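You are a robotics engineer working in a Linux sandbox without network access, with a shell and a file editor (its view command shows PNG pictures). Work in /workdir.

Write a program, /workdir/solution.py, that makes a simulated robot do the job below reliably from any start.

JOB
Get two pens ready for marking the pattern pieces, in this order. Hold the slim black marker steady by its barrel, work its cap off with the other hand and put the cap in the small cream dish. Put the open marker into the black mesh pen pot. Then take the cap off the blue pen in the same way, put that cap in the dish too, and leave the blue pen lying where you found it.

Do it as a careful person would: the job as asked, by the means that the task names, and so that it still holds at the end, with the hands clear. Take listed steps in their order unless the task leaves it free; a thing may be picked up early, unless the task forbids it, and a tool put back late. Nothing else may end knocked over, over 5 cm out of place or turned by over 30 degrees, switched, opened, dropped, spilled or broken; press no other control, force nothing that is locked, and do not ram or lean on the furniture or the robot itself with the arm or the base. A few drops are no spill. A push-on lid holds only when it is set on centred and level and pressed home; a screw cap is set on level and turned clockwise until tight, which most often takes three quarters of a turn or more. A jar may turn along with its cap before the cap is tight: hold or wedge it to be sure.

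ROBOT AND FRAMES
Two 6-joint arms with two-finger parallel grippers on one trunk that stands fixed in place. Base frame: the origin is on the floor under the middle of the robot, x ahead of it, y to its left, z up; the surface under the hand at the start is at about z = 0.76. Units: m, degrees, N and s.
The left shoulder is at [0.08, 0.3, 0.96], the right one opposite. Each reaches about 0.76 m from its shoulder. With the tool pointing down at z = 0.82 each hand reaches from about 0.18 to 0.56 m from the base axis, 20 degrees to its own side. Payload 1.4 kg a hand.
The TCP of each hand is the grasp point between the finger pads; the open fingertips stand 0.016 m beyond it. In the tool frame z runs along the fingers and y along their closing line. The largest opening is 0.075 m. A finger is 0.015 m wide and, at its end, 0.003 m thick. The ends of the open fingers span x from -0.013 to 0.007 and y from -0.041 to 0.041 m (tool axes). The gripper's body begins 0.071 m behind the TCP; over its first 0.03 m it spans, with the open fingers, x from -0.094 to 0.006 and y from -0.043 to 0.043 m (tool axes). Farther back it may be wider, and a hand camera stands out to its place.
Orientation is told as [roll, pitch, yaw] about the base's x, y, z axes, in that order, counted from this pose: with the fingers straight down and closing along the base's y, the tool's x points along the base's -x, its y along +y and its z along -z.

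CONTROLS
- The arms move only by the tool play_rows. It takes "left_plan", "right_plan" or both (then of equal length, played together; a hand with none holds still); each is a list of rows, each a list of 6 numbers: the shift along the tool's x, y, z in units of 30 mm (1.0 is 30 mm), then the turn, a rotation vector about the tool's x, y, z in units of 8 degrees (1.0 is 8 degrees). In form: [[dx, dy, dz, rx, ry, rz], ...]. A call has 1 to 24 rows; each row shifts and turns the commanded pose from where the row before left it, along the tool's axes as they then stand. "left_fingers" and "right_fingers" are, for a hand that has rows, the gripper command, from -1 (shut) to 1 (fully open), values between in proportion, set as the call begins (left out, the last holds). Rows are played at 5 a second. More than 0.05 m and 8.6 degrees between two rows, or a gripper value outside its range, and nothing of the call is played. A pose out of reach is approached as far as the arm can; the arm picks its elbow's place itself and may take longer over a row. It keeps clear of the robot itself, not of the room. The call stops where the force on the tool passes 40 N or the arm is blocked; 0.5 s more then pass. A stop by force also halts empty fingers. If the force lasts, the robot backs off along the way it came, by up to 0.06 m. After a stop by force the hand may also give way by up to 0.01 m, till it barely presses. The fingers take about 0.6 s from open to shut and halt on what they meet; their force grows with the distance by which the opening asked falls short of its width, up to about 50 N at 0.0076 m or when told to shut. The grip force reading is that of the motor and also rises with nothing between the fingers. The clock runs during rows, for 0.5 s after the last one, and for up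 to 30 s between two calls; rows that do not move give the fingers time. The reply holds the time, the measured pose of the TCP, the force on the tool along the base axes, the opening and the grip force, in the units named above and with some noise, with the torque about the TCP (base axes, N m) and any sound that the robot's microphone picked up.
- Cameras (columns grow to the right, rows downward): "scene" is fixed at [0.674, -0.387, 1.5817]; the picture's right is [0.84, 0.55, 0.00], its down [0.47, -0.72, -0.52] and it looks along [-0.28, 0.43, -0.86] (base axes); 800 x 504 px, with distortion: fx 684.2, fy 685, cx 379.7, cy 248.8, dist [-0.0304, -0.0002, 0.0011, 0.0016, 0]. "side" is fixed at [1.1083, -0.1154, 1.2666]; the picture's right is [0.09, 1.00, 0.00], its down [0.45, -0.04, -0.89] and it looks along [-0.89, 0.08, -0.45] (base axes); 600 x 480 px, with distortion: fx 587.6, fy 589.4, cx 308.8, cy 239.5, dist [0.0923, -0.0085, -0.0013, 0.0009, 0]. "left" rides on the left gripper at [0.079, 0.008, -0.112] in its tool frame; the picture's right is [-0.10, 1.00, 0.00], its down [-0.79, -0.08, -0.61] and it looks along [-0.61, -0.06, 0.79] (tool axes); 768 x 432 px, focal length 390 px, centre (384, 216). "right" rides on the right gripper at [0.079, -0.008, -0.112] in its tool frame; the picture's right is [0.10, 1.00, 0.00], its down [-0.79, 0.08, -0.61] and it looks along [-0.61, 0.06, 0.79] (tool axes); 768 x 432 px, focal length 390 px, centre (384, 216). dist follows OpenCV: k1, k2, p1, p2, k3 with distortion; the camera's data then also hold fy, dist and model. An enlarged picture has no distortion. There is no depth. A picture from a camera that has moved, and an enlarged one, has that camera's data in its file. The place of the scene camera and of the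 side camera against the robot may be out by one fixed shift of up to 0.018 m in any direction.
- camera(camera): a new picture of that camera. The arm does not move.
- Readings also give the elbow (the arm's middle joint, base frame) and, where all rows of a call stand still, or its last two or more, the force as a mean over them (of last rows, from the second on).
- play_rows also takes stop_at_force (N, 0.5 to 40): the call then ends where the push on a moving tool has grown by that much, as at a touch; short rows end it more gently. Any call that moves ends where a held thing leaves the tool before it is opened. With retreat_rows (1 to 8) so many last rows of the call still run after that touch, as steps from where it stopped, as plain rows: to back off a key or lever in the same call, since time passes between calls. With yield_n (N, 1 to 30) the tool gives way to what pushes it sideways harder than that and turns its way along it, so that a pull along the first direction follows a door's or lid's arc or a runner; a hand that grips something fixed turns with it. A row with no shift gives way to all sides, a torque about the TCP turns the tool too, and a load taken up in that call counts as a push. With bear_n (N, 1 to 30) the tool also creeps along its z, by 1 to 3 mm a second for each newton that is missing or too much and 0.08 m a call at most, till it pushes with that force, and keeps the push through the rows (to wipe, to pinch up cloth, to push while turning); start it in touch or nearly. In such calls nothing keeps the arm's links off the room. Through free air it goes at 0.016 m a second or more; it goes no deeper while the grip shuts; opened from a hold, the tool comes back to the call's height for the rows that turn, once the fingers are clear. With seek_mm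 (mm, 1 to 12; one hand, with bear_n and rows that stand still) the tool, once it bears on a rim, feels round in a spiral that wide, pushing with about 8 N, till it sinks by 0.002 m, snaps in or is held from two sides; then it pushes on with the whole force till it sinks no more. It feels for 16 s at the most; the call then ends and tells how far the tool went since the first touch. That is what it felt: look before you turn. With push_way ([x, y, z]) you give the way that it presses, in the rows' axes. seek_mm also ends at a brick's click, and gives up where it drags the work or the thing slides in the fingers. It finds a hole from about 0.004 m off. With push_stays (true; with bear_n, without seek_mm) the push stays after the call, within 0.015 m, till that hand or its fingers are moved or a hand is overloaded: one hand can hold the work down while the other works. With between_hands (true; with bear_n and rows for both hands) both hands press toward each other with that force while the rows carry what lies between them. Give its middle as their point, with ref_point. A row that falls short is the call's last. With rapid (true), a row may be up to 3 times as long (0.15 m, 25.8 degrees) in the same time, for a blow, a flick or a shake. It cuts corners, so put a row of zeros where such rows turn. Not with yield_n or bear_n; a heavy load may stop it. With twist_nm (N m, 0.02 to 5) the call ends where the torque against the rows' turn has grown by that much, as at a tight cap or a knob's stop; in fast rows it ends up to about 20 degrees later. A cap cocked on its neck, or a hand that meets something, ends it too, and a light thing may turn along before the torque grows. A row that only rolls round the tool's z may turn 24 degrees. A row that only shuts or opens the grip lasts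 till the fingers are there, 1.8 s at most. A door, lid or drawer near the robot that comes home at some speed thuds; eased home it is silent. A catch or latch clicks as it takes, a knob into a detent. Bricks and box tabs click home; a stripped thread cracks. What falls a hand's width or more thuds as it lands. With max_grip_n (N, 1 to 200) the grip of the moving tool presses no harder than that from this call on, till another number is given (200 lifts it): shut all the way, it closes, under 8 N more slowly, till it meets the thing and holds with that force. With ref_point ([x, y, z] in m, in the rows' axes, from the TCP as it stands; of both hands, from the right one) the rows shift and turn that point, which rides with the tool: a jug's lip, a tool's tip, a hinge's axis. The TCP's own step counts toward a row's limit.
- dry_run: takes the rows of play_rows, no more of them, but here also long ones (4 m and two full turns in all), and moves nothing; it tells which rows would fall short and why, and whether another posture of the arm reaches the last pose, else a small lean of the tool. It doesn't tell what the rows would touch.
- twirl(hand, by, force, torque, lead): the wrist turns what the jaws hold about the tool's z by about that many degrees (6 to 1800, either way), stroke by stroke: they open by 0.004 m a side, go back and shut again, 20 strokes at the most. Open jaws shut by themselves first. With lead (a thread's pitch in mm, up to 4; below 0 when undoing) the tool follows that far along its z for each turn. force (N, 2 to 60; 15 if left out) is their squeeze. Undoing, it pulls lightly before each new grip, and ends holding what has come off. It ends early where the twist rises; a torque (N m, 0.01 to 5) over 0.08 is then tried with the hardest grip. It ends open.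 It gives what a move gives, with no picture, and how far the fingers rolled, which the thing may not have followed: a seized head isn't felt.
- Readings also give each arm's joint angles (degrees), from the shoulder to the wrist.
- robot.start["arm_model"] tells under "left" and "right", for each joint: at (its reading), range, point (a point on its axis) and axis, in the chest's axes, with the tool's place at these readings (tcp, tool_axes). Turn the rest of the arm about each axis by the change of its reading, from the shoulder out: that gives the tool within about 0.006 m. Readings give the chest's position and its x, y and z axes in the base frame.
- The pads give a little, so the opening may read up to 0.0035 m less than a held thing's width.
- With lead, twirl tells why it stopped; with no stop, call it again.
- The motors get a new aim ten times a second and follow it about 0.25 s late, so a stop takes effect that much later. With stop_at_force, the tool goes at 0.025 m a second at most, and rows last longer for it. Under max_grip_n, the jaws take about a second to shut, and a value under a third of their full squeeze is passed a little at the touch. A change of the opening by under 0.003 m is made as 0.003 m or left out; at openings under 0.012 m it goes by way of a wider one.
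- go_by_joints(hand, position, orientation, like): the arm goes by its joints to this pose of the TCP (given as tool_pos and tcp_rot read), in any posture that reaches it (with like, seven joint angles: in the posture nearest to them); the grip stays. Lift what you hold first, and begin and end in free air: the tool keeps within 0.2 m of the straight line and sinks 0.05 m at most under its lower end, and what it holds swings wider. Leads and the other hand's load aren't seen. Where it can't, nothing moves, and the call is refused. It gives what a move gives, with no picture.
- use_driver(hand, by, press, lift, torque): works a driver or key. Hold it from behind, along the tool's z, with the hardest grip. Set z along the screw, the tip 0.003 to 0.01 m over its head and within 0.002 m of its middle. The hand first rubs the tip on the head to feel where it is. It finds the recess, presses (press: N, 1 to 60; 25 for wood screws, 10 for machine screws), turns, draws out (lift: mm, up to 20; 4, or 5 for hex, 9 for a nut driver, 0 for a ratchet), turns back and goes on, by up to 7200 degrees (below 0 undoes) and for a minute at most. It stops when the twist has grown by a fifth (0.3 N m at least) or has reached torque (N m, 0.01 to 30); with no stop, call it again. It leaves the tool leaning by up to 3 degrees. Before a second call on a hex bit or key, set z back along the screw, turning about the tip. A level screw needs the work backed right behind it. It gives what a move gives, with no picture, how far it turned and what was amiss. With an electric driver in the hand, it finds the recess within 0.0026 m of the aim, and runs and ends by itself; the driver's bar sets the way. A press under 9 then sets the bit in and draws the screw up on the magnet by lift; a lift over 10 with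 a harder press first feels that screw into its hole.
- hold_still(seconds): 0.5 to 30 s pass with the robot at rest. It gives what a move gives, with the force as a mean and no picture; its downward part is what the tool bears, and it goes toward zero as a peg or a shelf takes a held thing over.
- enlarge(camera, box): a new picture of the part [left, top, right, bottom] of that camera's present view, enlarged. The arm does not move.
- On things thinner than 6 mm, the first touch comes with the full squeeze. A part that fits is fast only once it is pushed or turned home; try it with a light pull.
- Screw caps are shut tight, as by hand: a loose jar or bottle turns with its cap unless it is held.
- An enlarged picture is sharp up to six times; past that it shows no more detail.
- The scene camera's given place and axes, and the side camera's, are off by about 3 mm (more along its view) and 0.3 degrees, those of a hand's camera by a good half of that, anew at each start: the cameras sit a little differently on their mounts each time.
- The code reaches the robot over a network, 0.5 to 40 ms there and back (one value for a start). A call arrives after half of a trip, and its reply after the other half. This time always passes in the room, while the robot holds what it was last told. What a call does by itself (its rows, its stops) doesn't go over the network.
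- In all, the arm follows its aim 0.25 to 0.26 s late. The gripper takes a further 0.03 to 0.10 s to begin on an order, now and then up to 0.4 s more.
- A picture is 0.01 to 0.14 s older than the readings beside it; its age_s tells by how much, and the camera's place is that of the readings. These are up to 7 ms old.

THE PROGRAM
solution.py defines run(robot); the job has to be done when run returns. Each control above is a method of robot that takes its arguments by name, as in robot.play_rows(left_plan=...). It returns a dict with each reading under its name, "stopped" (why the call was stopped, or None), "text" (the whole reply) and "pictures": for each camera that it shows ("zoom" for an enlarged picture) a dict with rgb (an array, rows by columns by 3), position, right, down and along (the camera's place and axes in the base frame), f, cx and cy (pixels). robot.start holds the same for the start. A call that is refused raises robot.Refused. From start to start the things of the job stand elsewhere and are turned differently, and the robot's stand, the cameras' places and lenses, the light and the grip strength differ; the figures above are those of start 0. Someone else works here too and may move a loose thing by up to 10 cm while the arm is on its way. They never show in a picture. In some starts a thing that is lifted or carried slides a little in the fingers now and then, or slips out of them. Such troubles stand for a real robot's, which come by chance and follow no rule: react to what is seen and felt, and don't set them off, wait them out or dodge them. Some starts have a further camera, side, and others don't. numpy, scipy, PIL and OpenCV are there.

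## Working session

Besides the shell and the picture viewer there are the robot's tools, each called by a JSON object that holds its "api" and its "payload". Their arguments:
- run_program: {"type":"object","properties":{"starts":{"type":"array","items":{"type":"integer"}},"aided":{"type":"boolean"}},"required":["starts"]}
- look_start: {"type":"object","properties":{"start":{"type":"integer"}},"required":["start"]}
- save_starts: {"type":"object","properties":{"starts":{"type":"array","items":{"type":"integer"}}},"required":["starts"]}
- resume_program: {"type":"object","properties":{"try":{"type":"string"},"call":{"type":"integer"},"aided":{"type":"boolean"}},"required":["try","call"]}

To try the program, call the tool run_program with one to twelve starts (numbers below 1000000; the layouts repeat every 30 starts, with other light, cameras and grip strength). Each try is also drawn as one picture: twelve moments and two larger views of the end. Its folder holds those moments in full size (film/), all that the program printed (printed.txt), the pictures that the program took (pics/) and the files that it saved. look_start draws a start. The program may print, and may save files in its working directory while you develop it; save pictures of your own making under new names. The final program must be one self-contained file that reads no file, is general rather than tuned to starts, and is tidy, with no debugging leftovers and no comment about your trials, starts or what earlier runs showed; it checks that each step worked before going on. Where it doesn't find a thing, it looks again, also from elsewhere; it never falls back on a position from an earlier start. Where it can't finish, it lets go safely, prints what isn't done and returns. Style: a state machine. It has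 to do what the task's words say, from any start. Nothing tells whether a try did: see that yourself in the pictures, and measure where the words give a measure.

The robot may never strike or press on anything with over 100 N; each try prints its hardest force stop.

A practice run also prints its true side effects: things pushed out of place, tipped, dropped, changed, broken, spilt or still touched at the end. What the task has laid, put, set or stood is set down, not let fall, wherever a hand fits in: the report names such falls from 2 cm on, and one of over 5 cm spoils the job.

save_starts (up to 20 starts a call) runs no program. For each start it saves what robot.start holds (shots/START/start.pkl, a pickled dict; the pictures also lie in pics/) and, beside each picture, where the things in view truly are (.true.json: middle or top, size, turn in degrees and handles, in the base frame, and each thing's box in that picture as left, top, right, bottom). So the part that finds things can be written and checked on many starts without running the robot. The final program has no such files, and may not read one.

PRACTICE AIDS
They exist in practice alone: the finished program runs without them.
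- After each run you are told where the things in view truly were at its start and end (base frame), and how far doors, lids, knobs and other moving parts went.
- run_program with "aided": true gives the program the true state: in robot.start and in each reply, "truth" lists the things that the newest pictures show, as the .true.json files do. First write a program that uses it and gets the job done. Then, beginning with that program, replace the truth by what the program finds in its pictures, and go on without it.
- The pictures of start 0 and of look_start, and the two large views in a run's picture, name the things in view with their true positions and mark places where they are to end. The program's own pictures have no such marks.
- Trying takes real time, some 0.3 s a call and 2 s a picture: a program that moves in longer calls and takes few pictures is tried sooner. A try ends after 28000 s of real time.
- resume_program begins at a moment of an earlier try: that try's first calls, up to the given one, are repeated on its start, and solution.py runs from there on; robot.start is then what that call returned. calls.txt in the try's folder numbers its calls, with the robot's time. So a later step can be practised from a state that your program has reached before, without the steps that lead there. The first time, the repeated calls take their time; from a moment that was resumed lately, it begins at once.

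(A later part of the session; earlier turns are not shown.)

{"api": "run_program", "payload": {"starts": [34,43,45,66,46,47,48,49], "aided": true}}

```text
start 34: the program ran to its end; ended at 663 s after 428 calls; force stops 0; side effects: none; picture: runs/020_start34/film.png
truly, at the start (base frame, m): pattern marker middle [0.516, 0.116, 0.766], turned -135.0 degrees; button dish middle [0.383, 0.03, 0.776], turned -164.0 degrees; pen pot middle [0.48, -0.074, 0.809], turned -37.0 degrees; blue fabric pen middle [0.442, -0.149, 0.766], turned -135.0 degrees; red fabric pen middle [0.515, -0.245, 0.766], turned -128.0 degrees; pen cap middle [0.481, -0.191, 0.766], turned -135.0 degrees; pen cap middle [0.473, 0.155, 0.766], turned -135.0 degrees; pen cap middle [0.559, -0.283, 0.766], turned -128.0 degrees; pocket welt piece middle [0.601, -0.205, 0.761], its own corners [[0.573, -0.106, 0.76], [0.502, -0.177, 0.76], [0.629, -0.304, 0.761], [0.7, -0.233, 0.76]], 100% lying open; steam iron middle [0.141, -0.614, 0.829], turned 164.0 degrees
truly, at the end (base frame, m): pattern marker middle [0.479, -0.071, 0.819], turned -28.0 degrees; button dish middle [0.383, 0.03, 0.776], turned -164.0 degrees; pen pot middle [0.48, -0.074, 0.809], turned -37.0 degrees; blue fabric pen middle [0.438, -0.139, 0.765], turned -137.0 degrees; red fabric pen middle [0.515, -0.245, 0.766], turned -128.0 degrees; pen cap middle [0.559, -0.283, 0.766], turned -128.0 degrees; pocket welt piece middle [0.601, -0.205, 0.761], its own corners [[0.573, -0.106, 0.76], [0.502, -0.177, 0.76], [0.629, -0.304, 0.761], [0.7, -0.233, 0.76]], 100% lying open; pen cap middle [0.386, 0.037, 0.773], turned -107.0 degrees; pen cap middle [0.382, 0.012, 0.773], turned -76.0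 degrees; steam iron middle [0.141, -0.614, 0.829], turned 164.0 degrees; pattern weight middle [0.795, 0.103, 0.775], turned -135.0 degrees
truly, parts that move: steam slider slides from 0 (shut) to 10 (open) mm: 0 at the start, 0 to 0 on the way, 0 at the end; fill flap turns from 0 (shut) to 120 (open) degrees: -0 at the start, -0 to -0 on the way, -0 at the end; spray button slides from 0 (shut) to 5 (open) mm: -0 at the start, -0 to -0 on the way, -0 at the end; steam shot button slides from 0 (shut) to 5 (open) mm: -0 at the start, -0 to -0 on the way, -0 at the end; heat dial turns from 0 (shut) to 270 (open) degrees: 0 at the start, 0 to 0 on the way, 0 at the end
Setback in POT_BARREL: a move ended early: stopped: the held thing left the tool
Setback in FETCH_BARREL: the open black marker lies otherwise than before
Setback in DISH_CAP: a move ended early: stopped: the held thing left the tool
The job is done.

start 43: the program ran to its end; ended at 628 s after 397 calls; force stops 0; side effects: none; picture: runs/020_start43/film.png
truly, at the start (base frame, m): pattern marker middle [0.622, 0.081, 0.766], turned -135.0 degrees; button dish middle [0.397, 0.01, 0.776], turned -92.0 degrees; pen pot middle [0.577, -0.1, 0.809], turned -90.0 degrees; blue fabric pen middle [0.548, -0.184, 0.766], turned -135.0 degrees; pen cap middle [0.587, -0.227, 0.766], turned -135.0 degrees; red fabric pen middle [0.621, -0.28, 0.766], turned -128.0 degrees; pen cap middle [0.579, 0.12, 0.766], turned -135.0 degrees; pen cap middle [0.665, -0.318, 0.766], turned -128.0 degrees; pocket welt piece middle [0.707, -0.24, 0.761], its own corners [[0.679, -0.142, 0.76], [0.608, -0.212, 0.76], [0.735, -0.339, 0.761], [0.806, -0.269, 0.76]], 100% lying open; spray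 button middle [0.282, -0.65, 0.877], slid to -0.0 (shut 0.0, open 0.005); steam slider middle [0.301, -0.659, 0.866], slid to 0.0 (shut 0.0, open 0.01); fill flap middle [0.318, -0.669, 0.857], turned to -0.0 degrees (shut 0.0, open 120.0); heat dial middle [0.241, -0.647, 0.836], turned to 0.0 degrees (shut 0.0, open 270.0); steam shot button middle [0.278, -0.666, 0.877], slid to -0.0 (shut 0.0, open 0.005); steam iron middle [0.247, -0.649, 0.829], turned 164.0 degrees; self clean button middle [0.151, -0.622, 0.894], slid to -0.0 (shut 0.0, open 0.002)
truly, at the end (base frame, m): pattern marker middle [0.629, -0.078, 0.82], turned 47.0 degrees; button dish middle [0.397, 0.011, 0.776], turned -91.0 degrees; pen pot middle [0.626, -0.079, 0.809], turned -94.0 degrees; blue fabric pen middle [0.556, -0.184, 0.765], turned -137.0 degrees; red fabric pen middle [0.621, -0.28, 0.766], turned -128.0 degrees; pen cap middle [0.665, -0.318, 0.766], turned -128.0 degrees; pen cap middle [0.399, 0.025, 0.773], turned 24.0 degrees; pen cap middle [0.392, -0.006, 0.773], turned 90.0 degrees; pocket welt piece middle [0.707, -0.24, 0.761], its own corners [[0.679, -0.142, 0.76], [0.608, -0.212, 0.76], [0.735, -0.339, 0.761], [0.806, -0.269, 0.76]], 100% lying open; spray button middle [0.282, -0.65, 0.877], slid to -0.0 (shut 0.0, open 0.005); steam slider middle [0.301, -0.659, 0.866], slid to 0.0 (shut 0.0, open 0.01); fill flap middle [0.318, -0.669, 0.857], turned to -0.0 degrees (shut 0.0, open 120.0); heat dial middle [0.241, -0.647, 0.836], turned to 0.0 degrees (shut 0.0, open 270.0); steam shot button middle [0.278, -0.666, 0.877], slid to -0.0 (shut 0.0, open 0.005); steam iron middle [0.247, -0.649, 0.829], turned 164.0 degrees; self clean button middle [0.151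, -0.622, 0.894], slid to -0.0 (shut 0.0, open 0.002)
truly, parts that move: spray button slides from 0 (shut) to 5 (open) mm: -0 at the start, -0 to -0 on the way, -0 at the end; steam slider slides from 0 (shut) to 10 (open) mm: 0 at the start, 0 to 0 on the way, 0 at the end; fill flap turns from 0 (shut) to 120 (open) degrees: -0 at the start, -0 to -0 on the way, -0 at the end; heat dial turns from 0 (shut) to 270 (open) degrees: 0 at the start, 0 to 0 on the way, 0 at the end; steam shot button slides from 0 (shut) to 5 (open) mm: -0 at the start, -0 to -0 on the way, -0 at the end; self clean button slides from 0 (shut) to 2 (open) mm: -0 at the start, -0 to -0 on the way, -0 at the end
Setback in JOIN_HANDS: a move ended early: stopped: the held thing left the tool
Setback in POT_BARREL: a move ended early: stopped: the held thing left the tool
Setback in FETCH_BARREL: the open black marker lies otherwise than before
The job is done.

start 45: the program ran to its end; ended at 588 s after 402 calls; force stops 0; side effects: none; picture: runs/020_start45/film.png
truly, at the start (base frame, m): pattern marker middle [0.587, 0.116, 0.766], turned -135.0 degrees; button dish middle [0.457, 0.04, 0.776], turned -122.0 degrees; pen pot middle [0.563, -0.062, 0.809], turned 69.0 degrees; blue fabric pen middle [0.512, -0.149, 0.766], turned -135.0 degrees; pen cap middle [0.551, -0.191, 0.766], turned -135.0 degrees; red fabric pen middle [0.586, -0.245, 0.766], turned -128.0 degrees; pen cap middle [0.544, 0.155, 0.766], turned -135.0 degrees; pen cap middle [0.629, -0.283, 0.766], turned -128.0 degrees; pocket welt piece middle [0.672, -0.205, 0.761], its own corners [[0.644, -0.106, 0.76], [0.573, -0.177, 0.76], [0.7, -0.304, 0.761], [0.771, -0.233,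 0.76]], 100% lying open
truly, at the end (base frame, m): pattern marker middle [0.614, -0.037, 0.82], turned 112.0 degrees; button dish middle [0.448, 0.03, 0.776], turned -117.0 degrees; pen pot middle [0.611, -0.039, 0.809], turned 68.0 degrees; blue fabric pen middle [0.516, -0.147, 0.765], turned -138.0 degrees; red fabric pen middle [0.586, -0.245, 0.766], turned -128.0 degrees; pen cap middle [0.629, -0.283, 0.766], turned -128.0 degrees; pen cap middle [0.451, 0.045, 0.773], turned 61.0 degrees; pocket welt piece middle [0.672, -0.205, 0.761], its own corners [[0.644, -0.106, 0.76], [0.573, -0.177, 0.76], [0.7, -0.304, 0.761], [0.771, -0.233, 0.76]], 100% lying open; pen cap middle [0.445, 0.013, 0.773], turned -97.0 degrees; steam iron middle [0.212, -0.614, 0.829], turned 164.0 degrees; interfacing offcut middle [0.544, -0.634, 0.766], its own corners [[0.537, -0.597, 0.766], [0.483, -0.653, 0.767], [0.559, -0.661, 0.766], [0.619, -0.645, 0.766]], 100% lying open
truly, parts that move: spray button slides from 0 (shut) to 5 (open) mm: -0 at the start, -0 to -0 on the way, -0 at the end; steam slider slides from 0 (shut) to 10 (open) mm: 0 at the start, 0 to 0 on the way, 0 at the end; fill flap turns from 0 (shut) to 120 (open) degrees: -0 at the start, -0 to -0 on the way, -0 at the end; heat dial turns from 0 (shut) to 270 (open) degrees: 0 at the start, 0 to 0 on the way, 0 at the end
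Setback in DISH_CAP: a move ended early: stopped: the held thing left the tool
Setback in FETCH_BARREL: something has come in the way of the open black marker
Setback in POT_BARREL: a move ended early: stopped: the held thing left the tool
Setback in DISH_CAP: a move ended early: stopped: the held thing left the tool
The job is done.

start 66: the program ran to its end; ended at 891 s after 652 calls; force stops 0; side effects: blue pen was pushed out of place; picture: runs/020_start66/film.png
truly, at the start (base frame, m): pattern marker middle [0.657, 0.116, 0.766], turned -135.0 degrees; button dish middle [0.477, 0.059, 0.776], turned -31.0 degrees; pen pot middle [0.757, 0.004, 0.809], turned 131.0 degrees; blue fabric pen middle [0.583, -0.149, 0.766], turned -135.0 degrees; pen cap middle [0.622, -0.191, 0.766], turned -135.0 degrees; pen cap middle [0.615, 0.155, 0.766], turned -135.0 degrees; red fabric pen middle [0.656, -0.245, 0.766], turned -128.0 degrees; pen cap middle [0.7, -0.283, 0.766], turned -128.0 degrees; fill flap middle [0.353, -0.633, 0.857], turned to -0.0 degrees (shut 0.0, open 120.0); steam iron middle [0.283, -0.614, 0.829], turned 164.0 degrees; pocket welt piece middle [0.742, -0.205, 0.761], its own corners [[0.714, -0.106, 0.76], [0.644, -0.177, 0.76], [0.771, -0.304, 0.761], [0.841, -0.233, 0.76]], 100% lying open; interfacing offcut middle [0.614, -0.634, 0.766], its own corners [[0.608, -0.597, 0.766], [0.554, -0.653, 0.767], [0.63, -0.661, 0.766], [0.69, -0.645, 0.766]], 100% lying open
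truly, at the end (base frame, m): pattern marker middle [0.427, -0.09, 0.765], turned -51.0 degrees; button dish middle [0.477, 0.059, 0.776], turned -31.0 degrees; pen pot middle [0.757, 0.004, 0.809], turned 131.0 degrees; blue fabric pen middle [0.474, -0.087, 0.765], turned -58.0 degrees; red fabric pen middle [0.656, -0.245, 0.766], turned -128.0 degrees; pen cap middle [0.478, 0.067, 0.773], turned -103.0 degrees; pen cap middle [0.7, -0.283, 0.766], turned -128.0 degrees; pen cap middle [0.665, -0.158, 0.767], turned 127.0 degrees; fill flap middle [0.353, -0.633, 0.857], turned to -0.0 degrees (shut 0.0, open 120.0); steam iron middle [0.283, -0.614, 0.829], turned 164.0 degrees; pocket welt piece middle [0.742, -0.205, 0.761], its own corners [[0.714, -0.106, 0.76], [0.644, -0.177, 0.76], [0.771, -0.304, 0.761], [0.841, -0.233, 0.76]], 100% lying open; interfacing offcut middle [0.614, -0.634, 0.766], its own corners [[0.608, -0.597, 0.766], [0.554, -0.653, 0.767], [0.63, -0.661, 0.766], [0.69, -0.645, 0.766]], 100% lying open
truly, parts that move: fill flap turns from 0 (shut) to 120 (open) degrees: -0 at the start, -0 to -0 on the way, -0 at the end; spray button slides from 0 (shut) to 5 (open) mm: -0 at the start, -0 to -0 on the way, -0 at the end; heat dial turns from 0 (shut) to 270 (open) degrees: 0 at the start, 0 to 0 on the way, 0 at the end
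Setback in POT_BARREL: a move ended early: stopped: the held thing left the tool
Setback in DISH_CAP: a move ended early: stopped: the held thing left the tool
Setback in FETCH_CAP: no free hand can get at the blue pen's cap
Setback in FETCH_CAP: the fingers missed the blue pen's cap
Setback in FETCH_CAP: the fingers missed the blue pen's cap
Setback in FETCH_CAP: the fingers missed the blue pen's cap
Setback in FETCH_CAP: the fingers missed the blue pen's cap
Setback in FETCH_CAP: the fingers missed the blue pen's cap
Setback in FETCH_CAP: the fingers missed the blue pen's cap
Setback in FETCH_CAP: the fingers missed the blue pen's cap
Setback in FETCH_CAP: the fingers missed the blue pen's cap
Not done: put the blue pen's cap in the dish; put the open blue pen back in its place.

start 46: the program ran to its end; ended at 365 s after 224 calls; force stops 0; side effects: none; picture: runs/020_start46/film.png
truly, at the start (base frame, m): pattern marker middle [0.433, 0.097, 0.766], turned -90.0 degrees; button dish middle [0.315, -0.03, 0.776], turned 85.0 degrees; pen pot middle [0.575, 0.107, 0.809], turned 110.0 degrees; blue fabric pen middle [0.567, -0.143, 0.766], turned -90.0 degrees; pen cap middle [0.375, 0.095, 0.766], turned -90.0 degrees; pattern weight middle [0.64, 0.285, 0.775], turned -90.0 degrees; pen cap middle [0.625, -0.145, 0.766], turned -90.0 degrees; red fabric pen middle [0.687, -0.159, 0.766], turned -83.0 degrees; pattern weight middle [0.715, 0.287, 0.775], turned -70.0 degrees; pen cap middle [0.745, -0.155, 0.766], turned -83.0 degrees; pattern weight middle [0.79, 0.283, 0.775], turned -50.0 degrees; pocket welt piece middle [0.72, -0.07, 0.761], its own corners [[0.63, -0.02, 0.76], [0.63, -0.12, 0.76], [0.81, -0.12, 0.761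], [0.81, -0.02, 0.76]], 100% lying open
truly, at the end (base frame, m): pattern marker middle [0.559, 0.118, 0.827], turned -168.0 degrees; button dish middle [0.315, -0.03, 0.776], turned 85.0 degrees; pen pot middle [0.575, 0.107, 0.809], turned 111.0 degrees; blue fabric pen middle [0.564, -0.134, 0.765], turned -93.0 degrees; pattern weight middle [0.64, 0.285, 0.775], turned -90.0 degrees; pen cap middle [0.314, -0.023, 0.773], turned -47.0 degrees; pen cap middle [0.297, -0.019, 0.78], turned 12.0 degrees; red fabric pen middle [0.687, -0.159, 0.766], turned -83.0 degrees; pattern weight middle [0.715, 0.287, 0.775], turned -70.0 degrees; pen cap middle [0.745, -0.155, 0.766], turned -83.0 degrees; pocket welt piece middle [0.72, -0.07, 0.761], its own corners [[0.63, -0.02, 0.76], [0.63, -0.12, 0.76], [0.81, -0.12, 0.761], [0.81, -0.02, 0.76]], 100% lying open; pattern weight middle [0.79, 0.283, 0.775], turned -50.0 degrees
The job is done.

start 47: the program ran to its end; ended at 354 s after 220 calls; force stops 0; side effects: none; picture: runs/020_start47/film.png
truly, at the start (base frame, m): pattern marker middle [0.622, 0.152, 0.766], turned -135.0 degrees; button dish middle [0.484, 0.048, 0.776], turned -135.0 degrees; pen pot middle [0.647, 0.005, 0.809], turned 145.0 degrees; blue fabric pen middle [0.548, -0.113, 0.766], turned -135.0 degrees; pen cap middle [0.579, 0.191, 0.766], turned -135.0 degrees; red fabric pen middle [0.621, -0.209, 0.766], turned -128.0 degrees; pen cap middle [0.587, -0.156, 0.766], turned -135.0 degrees; pen cap middle [0.665, -0.247, 0.766], turned -128.0 degrees; fill flap middle [0.318, -0.598, 0.857], turned to -0.0 degrees (shut 0.0, open 120.0); steam iron middle [0.247, -0.578, 0.829], turned 164.0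 degrees; pocket welt piece middle [0.707, -0.17, 0.761], its own corners [[0.679, -0.071, 0.76], [0.608, -0.141, 0.76], [0.735, -0.269, 0.761], [0.806, -0.198, 0.76]], 100% lying open; interfacing offcut middle [0.579, -0.599, 0.766], its own corners [[0.573, -0.562, 0.766], [0.519, -0.618, 0.767], [0.595, -0.625, 0.766], [0.655, -0.61, 0.766]], 100% lying open
truly, at the end (base frame, m): pattern marker middle [0.644, 0.008, 0.82], turned 44.0 degrees; button dish middle [0.484, 0.049, 0.776], turned -136.0 degrees; pen pot middle [0.647, 0.005, 0.809], turned 145.0 degrees; blue fabric pen middle [0.552, -0.102, 0.765], turned -137.0 degrees; red fabric pen middle [0.621, -0.209, 0.766], turned -128.0 degrees; pen cap middle [0.487, 0.059, 0.773], turned -107.0 degrees; pen cap middle [0.665, -0.247, 0.766], turned -128.0 degrees; pen cap middle [0.482, 0.028, 0.773], turned 82.0 degrees; fill flap middle [0.318, -0.598, 0.857], turned to -0.0 degrees (shut 0.0, open 120.0); steam iron middle [0.247, -0.578, 0.829], turned 164.0 degrees; pocket welt piece middle [0.707, -0.17, 0.761], its own corners [[0.679, -0.071, 0.76], [0.608, -0.141, 0.76], [0.735, -0.269, 0.761], [0.806, -0.198, 0.76]], 100% lying open; interfacing offcut middle [0.579, -0.599, 0.766], its own corners [[0.573, -0.562, 0.766], [0.519, -0.618, 0.767], [0.595, -0.625, 0.766], [0.655, -0.61, 0.766]], 100% lying open
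truly, parts that move: fill flap turns from 0 (shut) to 120 (open) degrees: -0 at the start, -0 to -0 on the way, -0 at the end; spray button slides from 0 (shut) to 5 (open) mm: -0 at the start, -0 to -0 on the way, -0 at the end; steam slider slides from 0 (shut) to 10 (open) mm: 0 at the start, 0 to 0 on the way, 0 at the end; heat dial turns from 0 (shut) to 270 (open) degrees: 0 at the start, 0 to 0 on the way, 0 at the end
The job is done.

start 48: the program ran to its end; ended at 348 s after 216 calls; force stops 0; side effects: none; picture: runs/020_start48/film.png
truly, at the start (base frame, m): pattern marker middle [0.587, 0.116, 0.766], turned -135.0 degrees; button dish middle [0.425, 0.057, 0.776], turned -129.0 degrees; pen pot middle [0.639, -0.013, 0.809], turned 37.0 degrees; blue fabric pen middle [0.512, -0.149, 0.766], turned -135.0 degrees; pen cap middle [0.551, -0.191, 0.766], turned -135.0 degrees; red fabric pen middle [0.586, -0.245, 0.766], turned -128.0 degrees; pen cap middle [0.544, 0.155, 0.766], turned -135.0 degrees; pen cap middle [0.629, -0.283, 0.766], turned -128.0 degrees; pocket welt piece middle [0.672, -0.205, 0.761], its own corners [[0.644, -0.106, 0.76], [0.573, -0.177, 0.76], [0.7, -0.304, 0.761], [0.771, -0.233, 0.76]], 100% lying open; steam iron middle [0.212, -0.614, 0.829], turned 164.0 degrees; interfacing offcut middle [0.544, -0.634, 0.766], its own corners [[0.537, -0.597, 0.766], [0.483, -0.653, 0.767], [0.559, -0.661, 0.766], [0.619, -0.645, 0.766]], 100% lying open
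truly, at the end (base frame, m): pattern marker middle [0.627, -0.028, 0.827], turned -146.0 degrees; button dish middle [0.427, 0.059, 0.776], turned -129.0 degrees; pen pot middle [0.639, -0.013, 0.809], turned 37.0 degrees; blue fabric pen middle [0.522, -0.142, 0.765], turned -137.0 degrees; red fabric pen middle [0.586, -0.245, 0.766], turned -128.0 degrees; pen cap middle [0.427, 0.069, 0.773], turned 73.0 degrees; pen cap middle [0.629, -0.283, 0.766], turned -128.0 degrees; pen cap middle [0.418, 0.041, 0.773], turned 58.0 degrees; pocket welt piece middle [0.672, -0.205, 0.761], its own corners [[0.644, -0.106, 0.76], [0.573, -0.177, 0.76], [0.7, -0.304, 0.761], [0.771, -0.233, 0.76]], 100% lying open; steam iron middle [0.212, -0.614, 0.829], turned 164.0 degrees; interfacing offcut middle [0.544, -0.634, 0.766], its own corners [[0.537, -0.597, 0.766], [0.483, -0.653, 0.767], [0.559, -0.661, 0.766], [0.619, -0.645, 0.766]], 100% lying open
truly, parts that move: spray button slides from 0 (shut) to 5 (open) mm: -0 at the start, -0 to -0 on the way, -0 at the end; steam slider slides from 0 (shut) to 10 (open) mm: 0 at the start, 0 to 0 on the way, 0 at the end; fill flap turns from 0 (shut) to 120 (open) degrees: -0 at the start, -0 to -0 on the way, -0 at the end; heat dial turns from 0 (shut) to 270 (open) degrees: 0 at the start, 0 to 0 on the way, 0 at the end
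The job is done.

start 49: the program ran to its end; ended at 353 s after 230 calls; force stops 0; side effects: none; picture: runs/020_start49/film.png
truly, at the start (base frame, m): pattern marker middle [0.587, 0.116, 0.766], turned -135.0 degrees; button dish middle [0.441, -0.011, 0.776], turned 128.0 degrees; pen pot middle [0.612, -0.007, 0.809], turned 48.0 degrees; blue fabric pen middle [0.512, -0.149, 0.766], turned -135.0 degrees; pen cap middle [0.551, -0.191, 0.766], turned -135.0 degrees; red fabric pen middle [0.586, -0.245, 0.766], turned -128.0 degrees; pen cap middle [0.544, 0.155, 0.766], turned -135.0 degrees; pen cap middle [0.629, -0.283, 0.766], turned -128.0 degrees; pocket welt piece middle [0.672, -0.205, 0.761], its own corners [[0.644, -0.106, 0.76], [0.573, -0.177, 0.76], [0.7, -0.304, 0.761], [0.771, -0.233, 0.76]], 100% lying open; steam iron middle [0.212, -0.614, 0.829], turned 164.0 degrees; interfacing offcut middle [0.544, -0.634, 0.766], its own corners [[0.537, -0.597, 0.766], [0.483, -0.653, 0.767], [0.559, -0.661, 0.766], [0.619, -0.645, 0.766]], 100% lying open
truly, at the end (base frame, m): pattern marker middle [0.685, 0.03, 0.82], turned 173.0 degrees; button dish middle [0.441, -0.009, 0.776], turned 128.0 degrees; pen pot middle [0.686, 0.033, 0.809], turned 48.0 degrees; blue fabric pen middle [0.515, -0.14, 0.765], turned -137.0 degrees; red fabric pen middle [0.586, -0.245, 0.766], turned -128.0 degrees; pen cap middle [0.629, -0.283, 0.766], turned -128.0 degrees; pen cap middle [0.445, -0.029, 0.773], turned 92.0 degrees; pocket welt piece middle [0.672, -0.205, 0.761], its own corners [[0.644, -0.106, 0.76], [0.573, -0.177, 0.76], [0.7, -0.304, 0.761], [0.771, -0.233, 0.76]], 100% lying open; pen cap middle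 [0.442, 0.002, 0.773], turned 73.0 degrees; steam iron middle [0.212, -0.614, 0.829], turned 164.0 degrees; interfacing offcut middle [0.544, -0.634, 0.766], its own corners [[0.537, -0.597, 0.766], [0.483, -0.653, 0.767], [0.559, -0.661, 0.766], [0.619, -0.645, 0.766]], 100% lying open
truly, parts that move: spray button slides from 0 (shut) to 5 (open) mm: -0 at the start, -0 to -0 on the way, -0 at the end; steam slider slides from 0 (shut) to 10 (open) mm: 0 at the start, 0 to 0 on the way, 0 at the end; fill flap turns from 0 (shut) to 120 (open) degrees: -0 at the start, -0 to -0 on the way, -0 at the end; heat dial turns from 0 (shut) to 270 (open) degrees: 0 at the start, 0 to 0 on the way, 0 at the end
The job is done.
```

```bash
cd /workdir; ls runs/020_start66 | head -20; grep -n "STATE\|PRINT\|pot" runs/020_start66/dbg.txt | cut -c1-200 | head -120; cat dev/spy.py
```

```text
big139836609515600.npy
big139836609519632.npy
big139836609520016.npy
big139836609520400.npy
big139836609520880.npy
big139836609523664.npy
calls.txt
dbg.txt
film
film.png
job037.pkl
job068.pkl
job082.pkl
job088.pkl
job104.pkl
job112.pkl
job118.pkl
job156.pkl
job167.pkl
job181.pkl
33:[111] PRINT inject ['POT_BARREL', 'open black marker', 0, 0.6, 'drop'] [0.6469, -0.0802, 0.9676]
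34:[111] PRINT heard thud
36:[112] PRINT Setback in POT_BARREL: a move ended early: stopped: the held thing left the tool
39:[120]   in pot 3.3
40:[126]   in pot 10.0
41:[132]   in pot 10.0
55:[169]   in pot 0.7
56:[175]   in pot 10.6
57:[181]   in pot 16.8
79:[234] PRINT inject ['DISH_CAP', "blue pen's cap", 0, 0.1, 'drop'] [0.6121, -0.0097, 0.8069]
80:[234] PRINT heard None
82:[235] PRINT Setback in DISH_CAP: a move ended early: stopped: the held thing left the tool
90:[254] PRINT Setback in FETCH_CAP: no free hand can get at the blue pen's cap
115:[311] PRINT Setback in FETCH_CAP: the fingers missed the blue pen's cap
134:[358] PRINT Setback in FETCH_CAP: the fingers missed the blue pen's cap
153:[403] PRINT Setback in FETCH_CAP: the fingers missed the blue pen's cap
173:[453] PRINT Setback in FETCH_CAP: the fingers missed the blue pen's cap
192:[500] PRINT Setback in FETCH_CAP: the fingers missed the blue pen's cap
211:[549] PRINT Setback in FETCH_CAP: the fingers missed the blue pen's cap
231:[597] PRINT Setback in FETCH_CAP: the fingers missed the blue pen's cap
249:[641] PRINT Setback in FETCH_CAP: the fingers missed the blue pen's cap
253:[648] PRINT Not done: put the blue pen's cap in the dish; put the open blue pen back in its place.
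import pickle, time, copy, numpy as np, os, io, builtins
NAMES={'black':'pattern marker','blue':'blue fabric pen','red':'red fabric pen'}
class Spy:
    """logs calls and truth for development"""
    def __init__(s,robot):
        s.r=robot; s.start=robot.start; s.Refused=robot.Refused; s.n=0; s.log=[]; s.truth=s.things(robot.start); s.t=0
        s.off=np.zeros(3); s.known={}; s.before=None; s.job=None; s.out=open('dbg.txt','w'); s.note_moves(); s.P('cwd',os.getcwd())
    def P(s,*a): print(f'[{s.n}]',*a,file=s.out,flush=True)
    def things(s,r):
        t=r.get('truth') or []
        return t if isinstance(t,list) else t['things']
    def note_moves(s):
        held=[NAMES[a.load.part.colour] for a in s.job.rig.arms if a.load] if s.job else []
        for t in s.truth:
            n=t['name']
            if n in ('pen cap','pattern weight') or 'moves' in t: continue
            o=s.known.get(n)
            if n in held: s.known.pop(n,None); continue
            if o is None: s.known[n]=t; continue
            d=np.subtract(t['centre'],o['centre']); dy=(t.get('yaw',0)-o.get('yaw',0)+90)%180-90
            if np.abs(d).max()>(.012 if n=='pattern marker' and t['centre'][2]>.8 else .0035) or ('fabric pen' in n and abs(dy)>4): s.P('MOVED',n,1000*d,dy); s.known[n]=t
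    def __getattr__(s,name):
        def f(**k):
            if s.before: s.before(s,name,k)
            s.n+=1
            try: r=getattr(s.r,name)(**k)
            except s.Refused as e: s.P('REFUSED',name,e); raise
            if r.get('pictures'): s.truth=s.things(r); s.note_moves()
            if r.get('stopped') or r.get('heard'): s.P('STOP' if r.get('stopped') else 'HEARD',r.get('stopped') or '',r.get('heard') or '',r.get('left_gripper_width'),r.get('right_gripper_width'))
            if 'out of reach' in r.get('text',''): s.P('STOP',[l for l in r['text'].split('\n') if 'out of reach' in l])
            s.t=r.get('time_s',s.t)
            s.log.append((s.n,name,k,{a:b for a,b in r.items() if a!='pictures'}))
            return r
        return f
    def save_view(s,tag,v,rig,**more):
        d=dict(v.__dict__); d['rgb']=np.clip(v.rgb,0,255).astype(np.float16 if tag=='over' else np.uint8); d['clear']=v.clear.astype(np.uint8)
        arms={a.name:dict(q=a.q,pose=a.pose,opening=a.opening,hulls=a.hand_hulls(),load=None if a.load is None else (a.load.part.name,a.load.part.span,a.load.rod.origin,a.load.rod.axis,a.load.place)) for a in rig.arms}
        pickle.dump(dict(view=d,truth=s.truth,arms=arms,base=(s.off,np.eye(3)),dish=rig.dish,pot=rig.pot,state=s.job.state.name,**more),open(f'v{s.n:03d}_{tag}.pkl','wb'))
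class Pk(pickle.Pickler):
    big={}
    def persistent_id(s,o):
        if isinstance(o,Spy): return 'robot'
        if isinstance(o,np.ndarray) and o.size>200000:
            if id(o) not in s.big: s.big[id(o)]=o; np.save(f'big{id(o)}.npy',o)
            return f'big{id(o)}.npy'
def load_job(f,spy):
    class U(pickle.Unpickler):
        def persistent_load(s,p): return spy if p=='robot' else np.load(os.path.dirname(f)+'/'+p)
    job,spy.off,spy.n=U(open(f,'rb')).load(); return job
def hook(sol,spy):
    np.set_printoptions(precision=1,suppress=True,linewidth=200)
    P=spy.P; L=sol.length
    def after(cls,name,fn):
        o=getattr(cls,name)
        def w(*a,**k): r=o(*a,**k); fn(r,*a,**k); return r
        setattr(cls,name,w)
    R=sol.Rig
    after(R,'overview',lambda v,rig:spy.save_view('over',v,rig))
    after(R,'scene_close_up',lambda v,rig,p,r:spy.save_view('zoom',v,rig,point=p))
    after(R,'hand_view',lambda v,rig,arm:spy.save_view(arm.name,v,rig))
    sol.print=lambda *a:(P('PRINT',*a),builtins.print(*a))
    st=sol.Job.step
    def step(job):
        spy.job=job; P('==',job.state.name,'%.0fs'%spy.t)
        if job.surveyed and not spy.off.any() and 'pen pot' in spy.known and 'button dish' in spy.known:
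            spy.off=(job.rig.pot+job.rig.dish-spy.known['pen pot']['centre']-spy.known['button dish']['centre'])/2*[1,1,0]
        if job.surveyed: Pk(open(f'job{spy.n:03d}.pkl','wb')).dump((job,spy.off,spy.n))
        return st(job)
    sol.Job.step=step
    def err(part,rod):
        cap=part.span[0]>0
        c=[np.array(t['centre'])+spy.off for t in spy.truth if t['name']==('pen cap' if cap else NAMES[part.colour])]
        p=rod.at(.058 if cap else 0)
        return None if not c else 1000*(min(c,key=lambda c:L(c-p))-p)
    def held(r,views,load,pose):
        e=err(load.part,(r or load).rod.out_of(*pose))
        P('  held',None if r is None else 'slide %.1f pivot %.1f'%(1000*(r.place-load.place),np.degrees(np.cross(load.rod.axis,r.rod.axis)[1])),'err',None if e is None else e@pose[1])
    after(sol,'fit_held',held)
    after(sol,'length_in_pot',lambda r,*a:P('  in pot %.1f'%(1000*r)))
    after(sol,'find_in_dish',lambda r,v,d,c:P('  in dish',c.colour,None if r is None else 1000*(r.at(.058)-d)[:2]))
    after(sol.Lookout,'find_lying',lambda r,s,part,*a:P('  find',part.name,'%.2f'%r[1],None if r[0] is None else err(part,r[0])))
    after(sol.Lookout,'find_again',lambda r,s,part,rod,v:P('  again',part.name,None if r is None else (1000*(r.at(part.middle)-rod.at(part.middle)))[:2]))
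    after(sol.Job,'choose_grip',lambda r,*a:P('  grip',r[0].name,r[1],round(r[2])))
    depth=[0]; oc=sol.Job.onward_cost
    def onward(job,arm,load,start):
        depth[0]+=1; r=oc(job,arm,load,start); depth[0]-=1
        if not depth[0]: P('  option',arm.name,'%.3f'%load.place,load.rod.axis,'%.1f'%r)
        return r
    sol.Job.onward_cost=onward
    for n in ('dish_plan','goal_plan'): after(sol.Job,n,lambda r,j,arm,l,n=n:depth[0] or P(' ',n,'%.1f'%r[0],np.degrees(arm.solve(*r[1])[0]).round()))
    after(sol.Job,'meeting_plan',lambda r,j,arm,l,s:depth[0] or P('  meet %.1f'%r[0],np.degrees(r[1]).round(),(1000*arm.pose_at(r[1])[0]).round(),r[2].rod.axis))
    def settled(r,rig,arm,q,tolerance=.0015,tries=4):
        e=arm.pose_at(q)[0]-arm.pose[0]
        if L(e)>1.5*tolerance+.001: P('  unsettled',arm.name,1000*e,'tol',1000*tolerance)
    after(R,'settle',settled)
    g=R.grip
    def grip(rig,arm,c):
        p=arm.pose[0]; h=sol.fingertip_height(arm.pose,arm.opening)-sol.TABLE; r=g(rig,arm,c); P('  shut',arm.name,arm.opening,'tips %.1f'%(1000*h),'shift',1000*(arm.pose[0]-p)); return r
    R.grip=grip
    lg=R.let_go
    def let_go(rig,arm,o):
        if arm.load: rod=arm.load.rod.out_of(*arm.pose); P('  let go',arm.load.part.name,'ends z',1000*(rod.at(arm.load.part.span)[:,2]-sol.TABLE))
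        lg(rig,arm,o)
    R.let_go=let_go
    l=sol.Calibration.learn
    def learn(self,arm,picture,view):
        p0,R0=arm.pose; ok=l(self,arm,picture,view); p,Rr=arm.pose
        if ok:
            S=self.sightings[-1]; tp=self.pivot+(1+self.values[2])*(S[5]-self.pivot); v=self.hand_view(arm,picture); dR=S[6]@v.rotation.T
            e=tp+dR@(p-v.position)-p
            if L(e)>.003 or (self.count(arm)>3 and L(p-p0)>.002): P('  learn',arm.name,'change',(p-p0)*1000,'resid',e*1000)
        else: P('  learn',arm.name,'failed')
        return ok
    sol.Calibration.learn=learn
```

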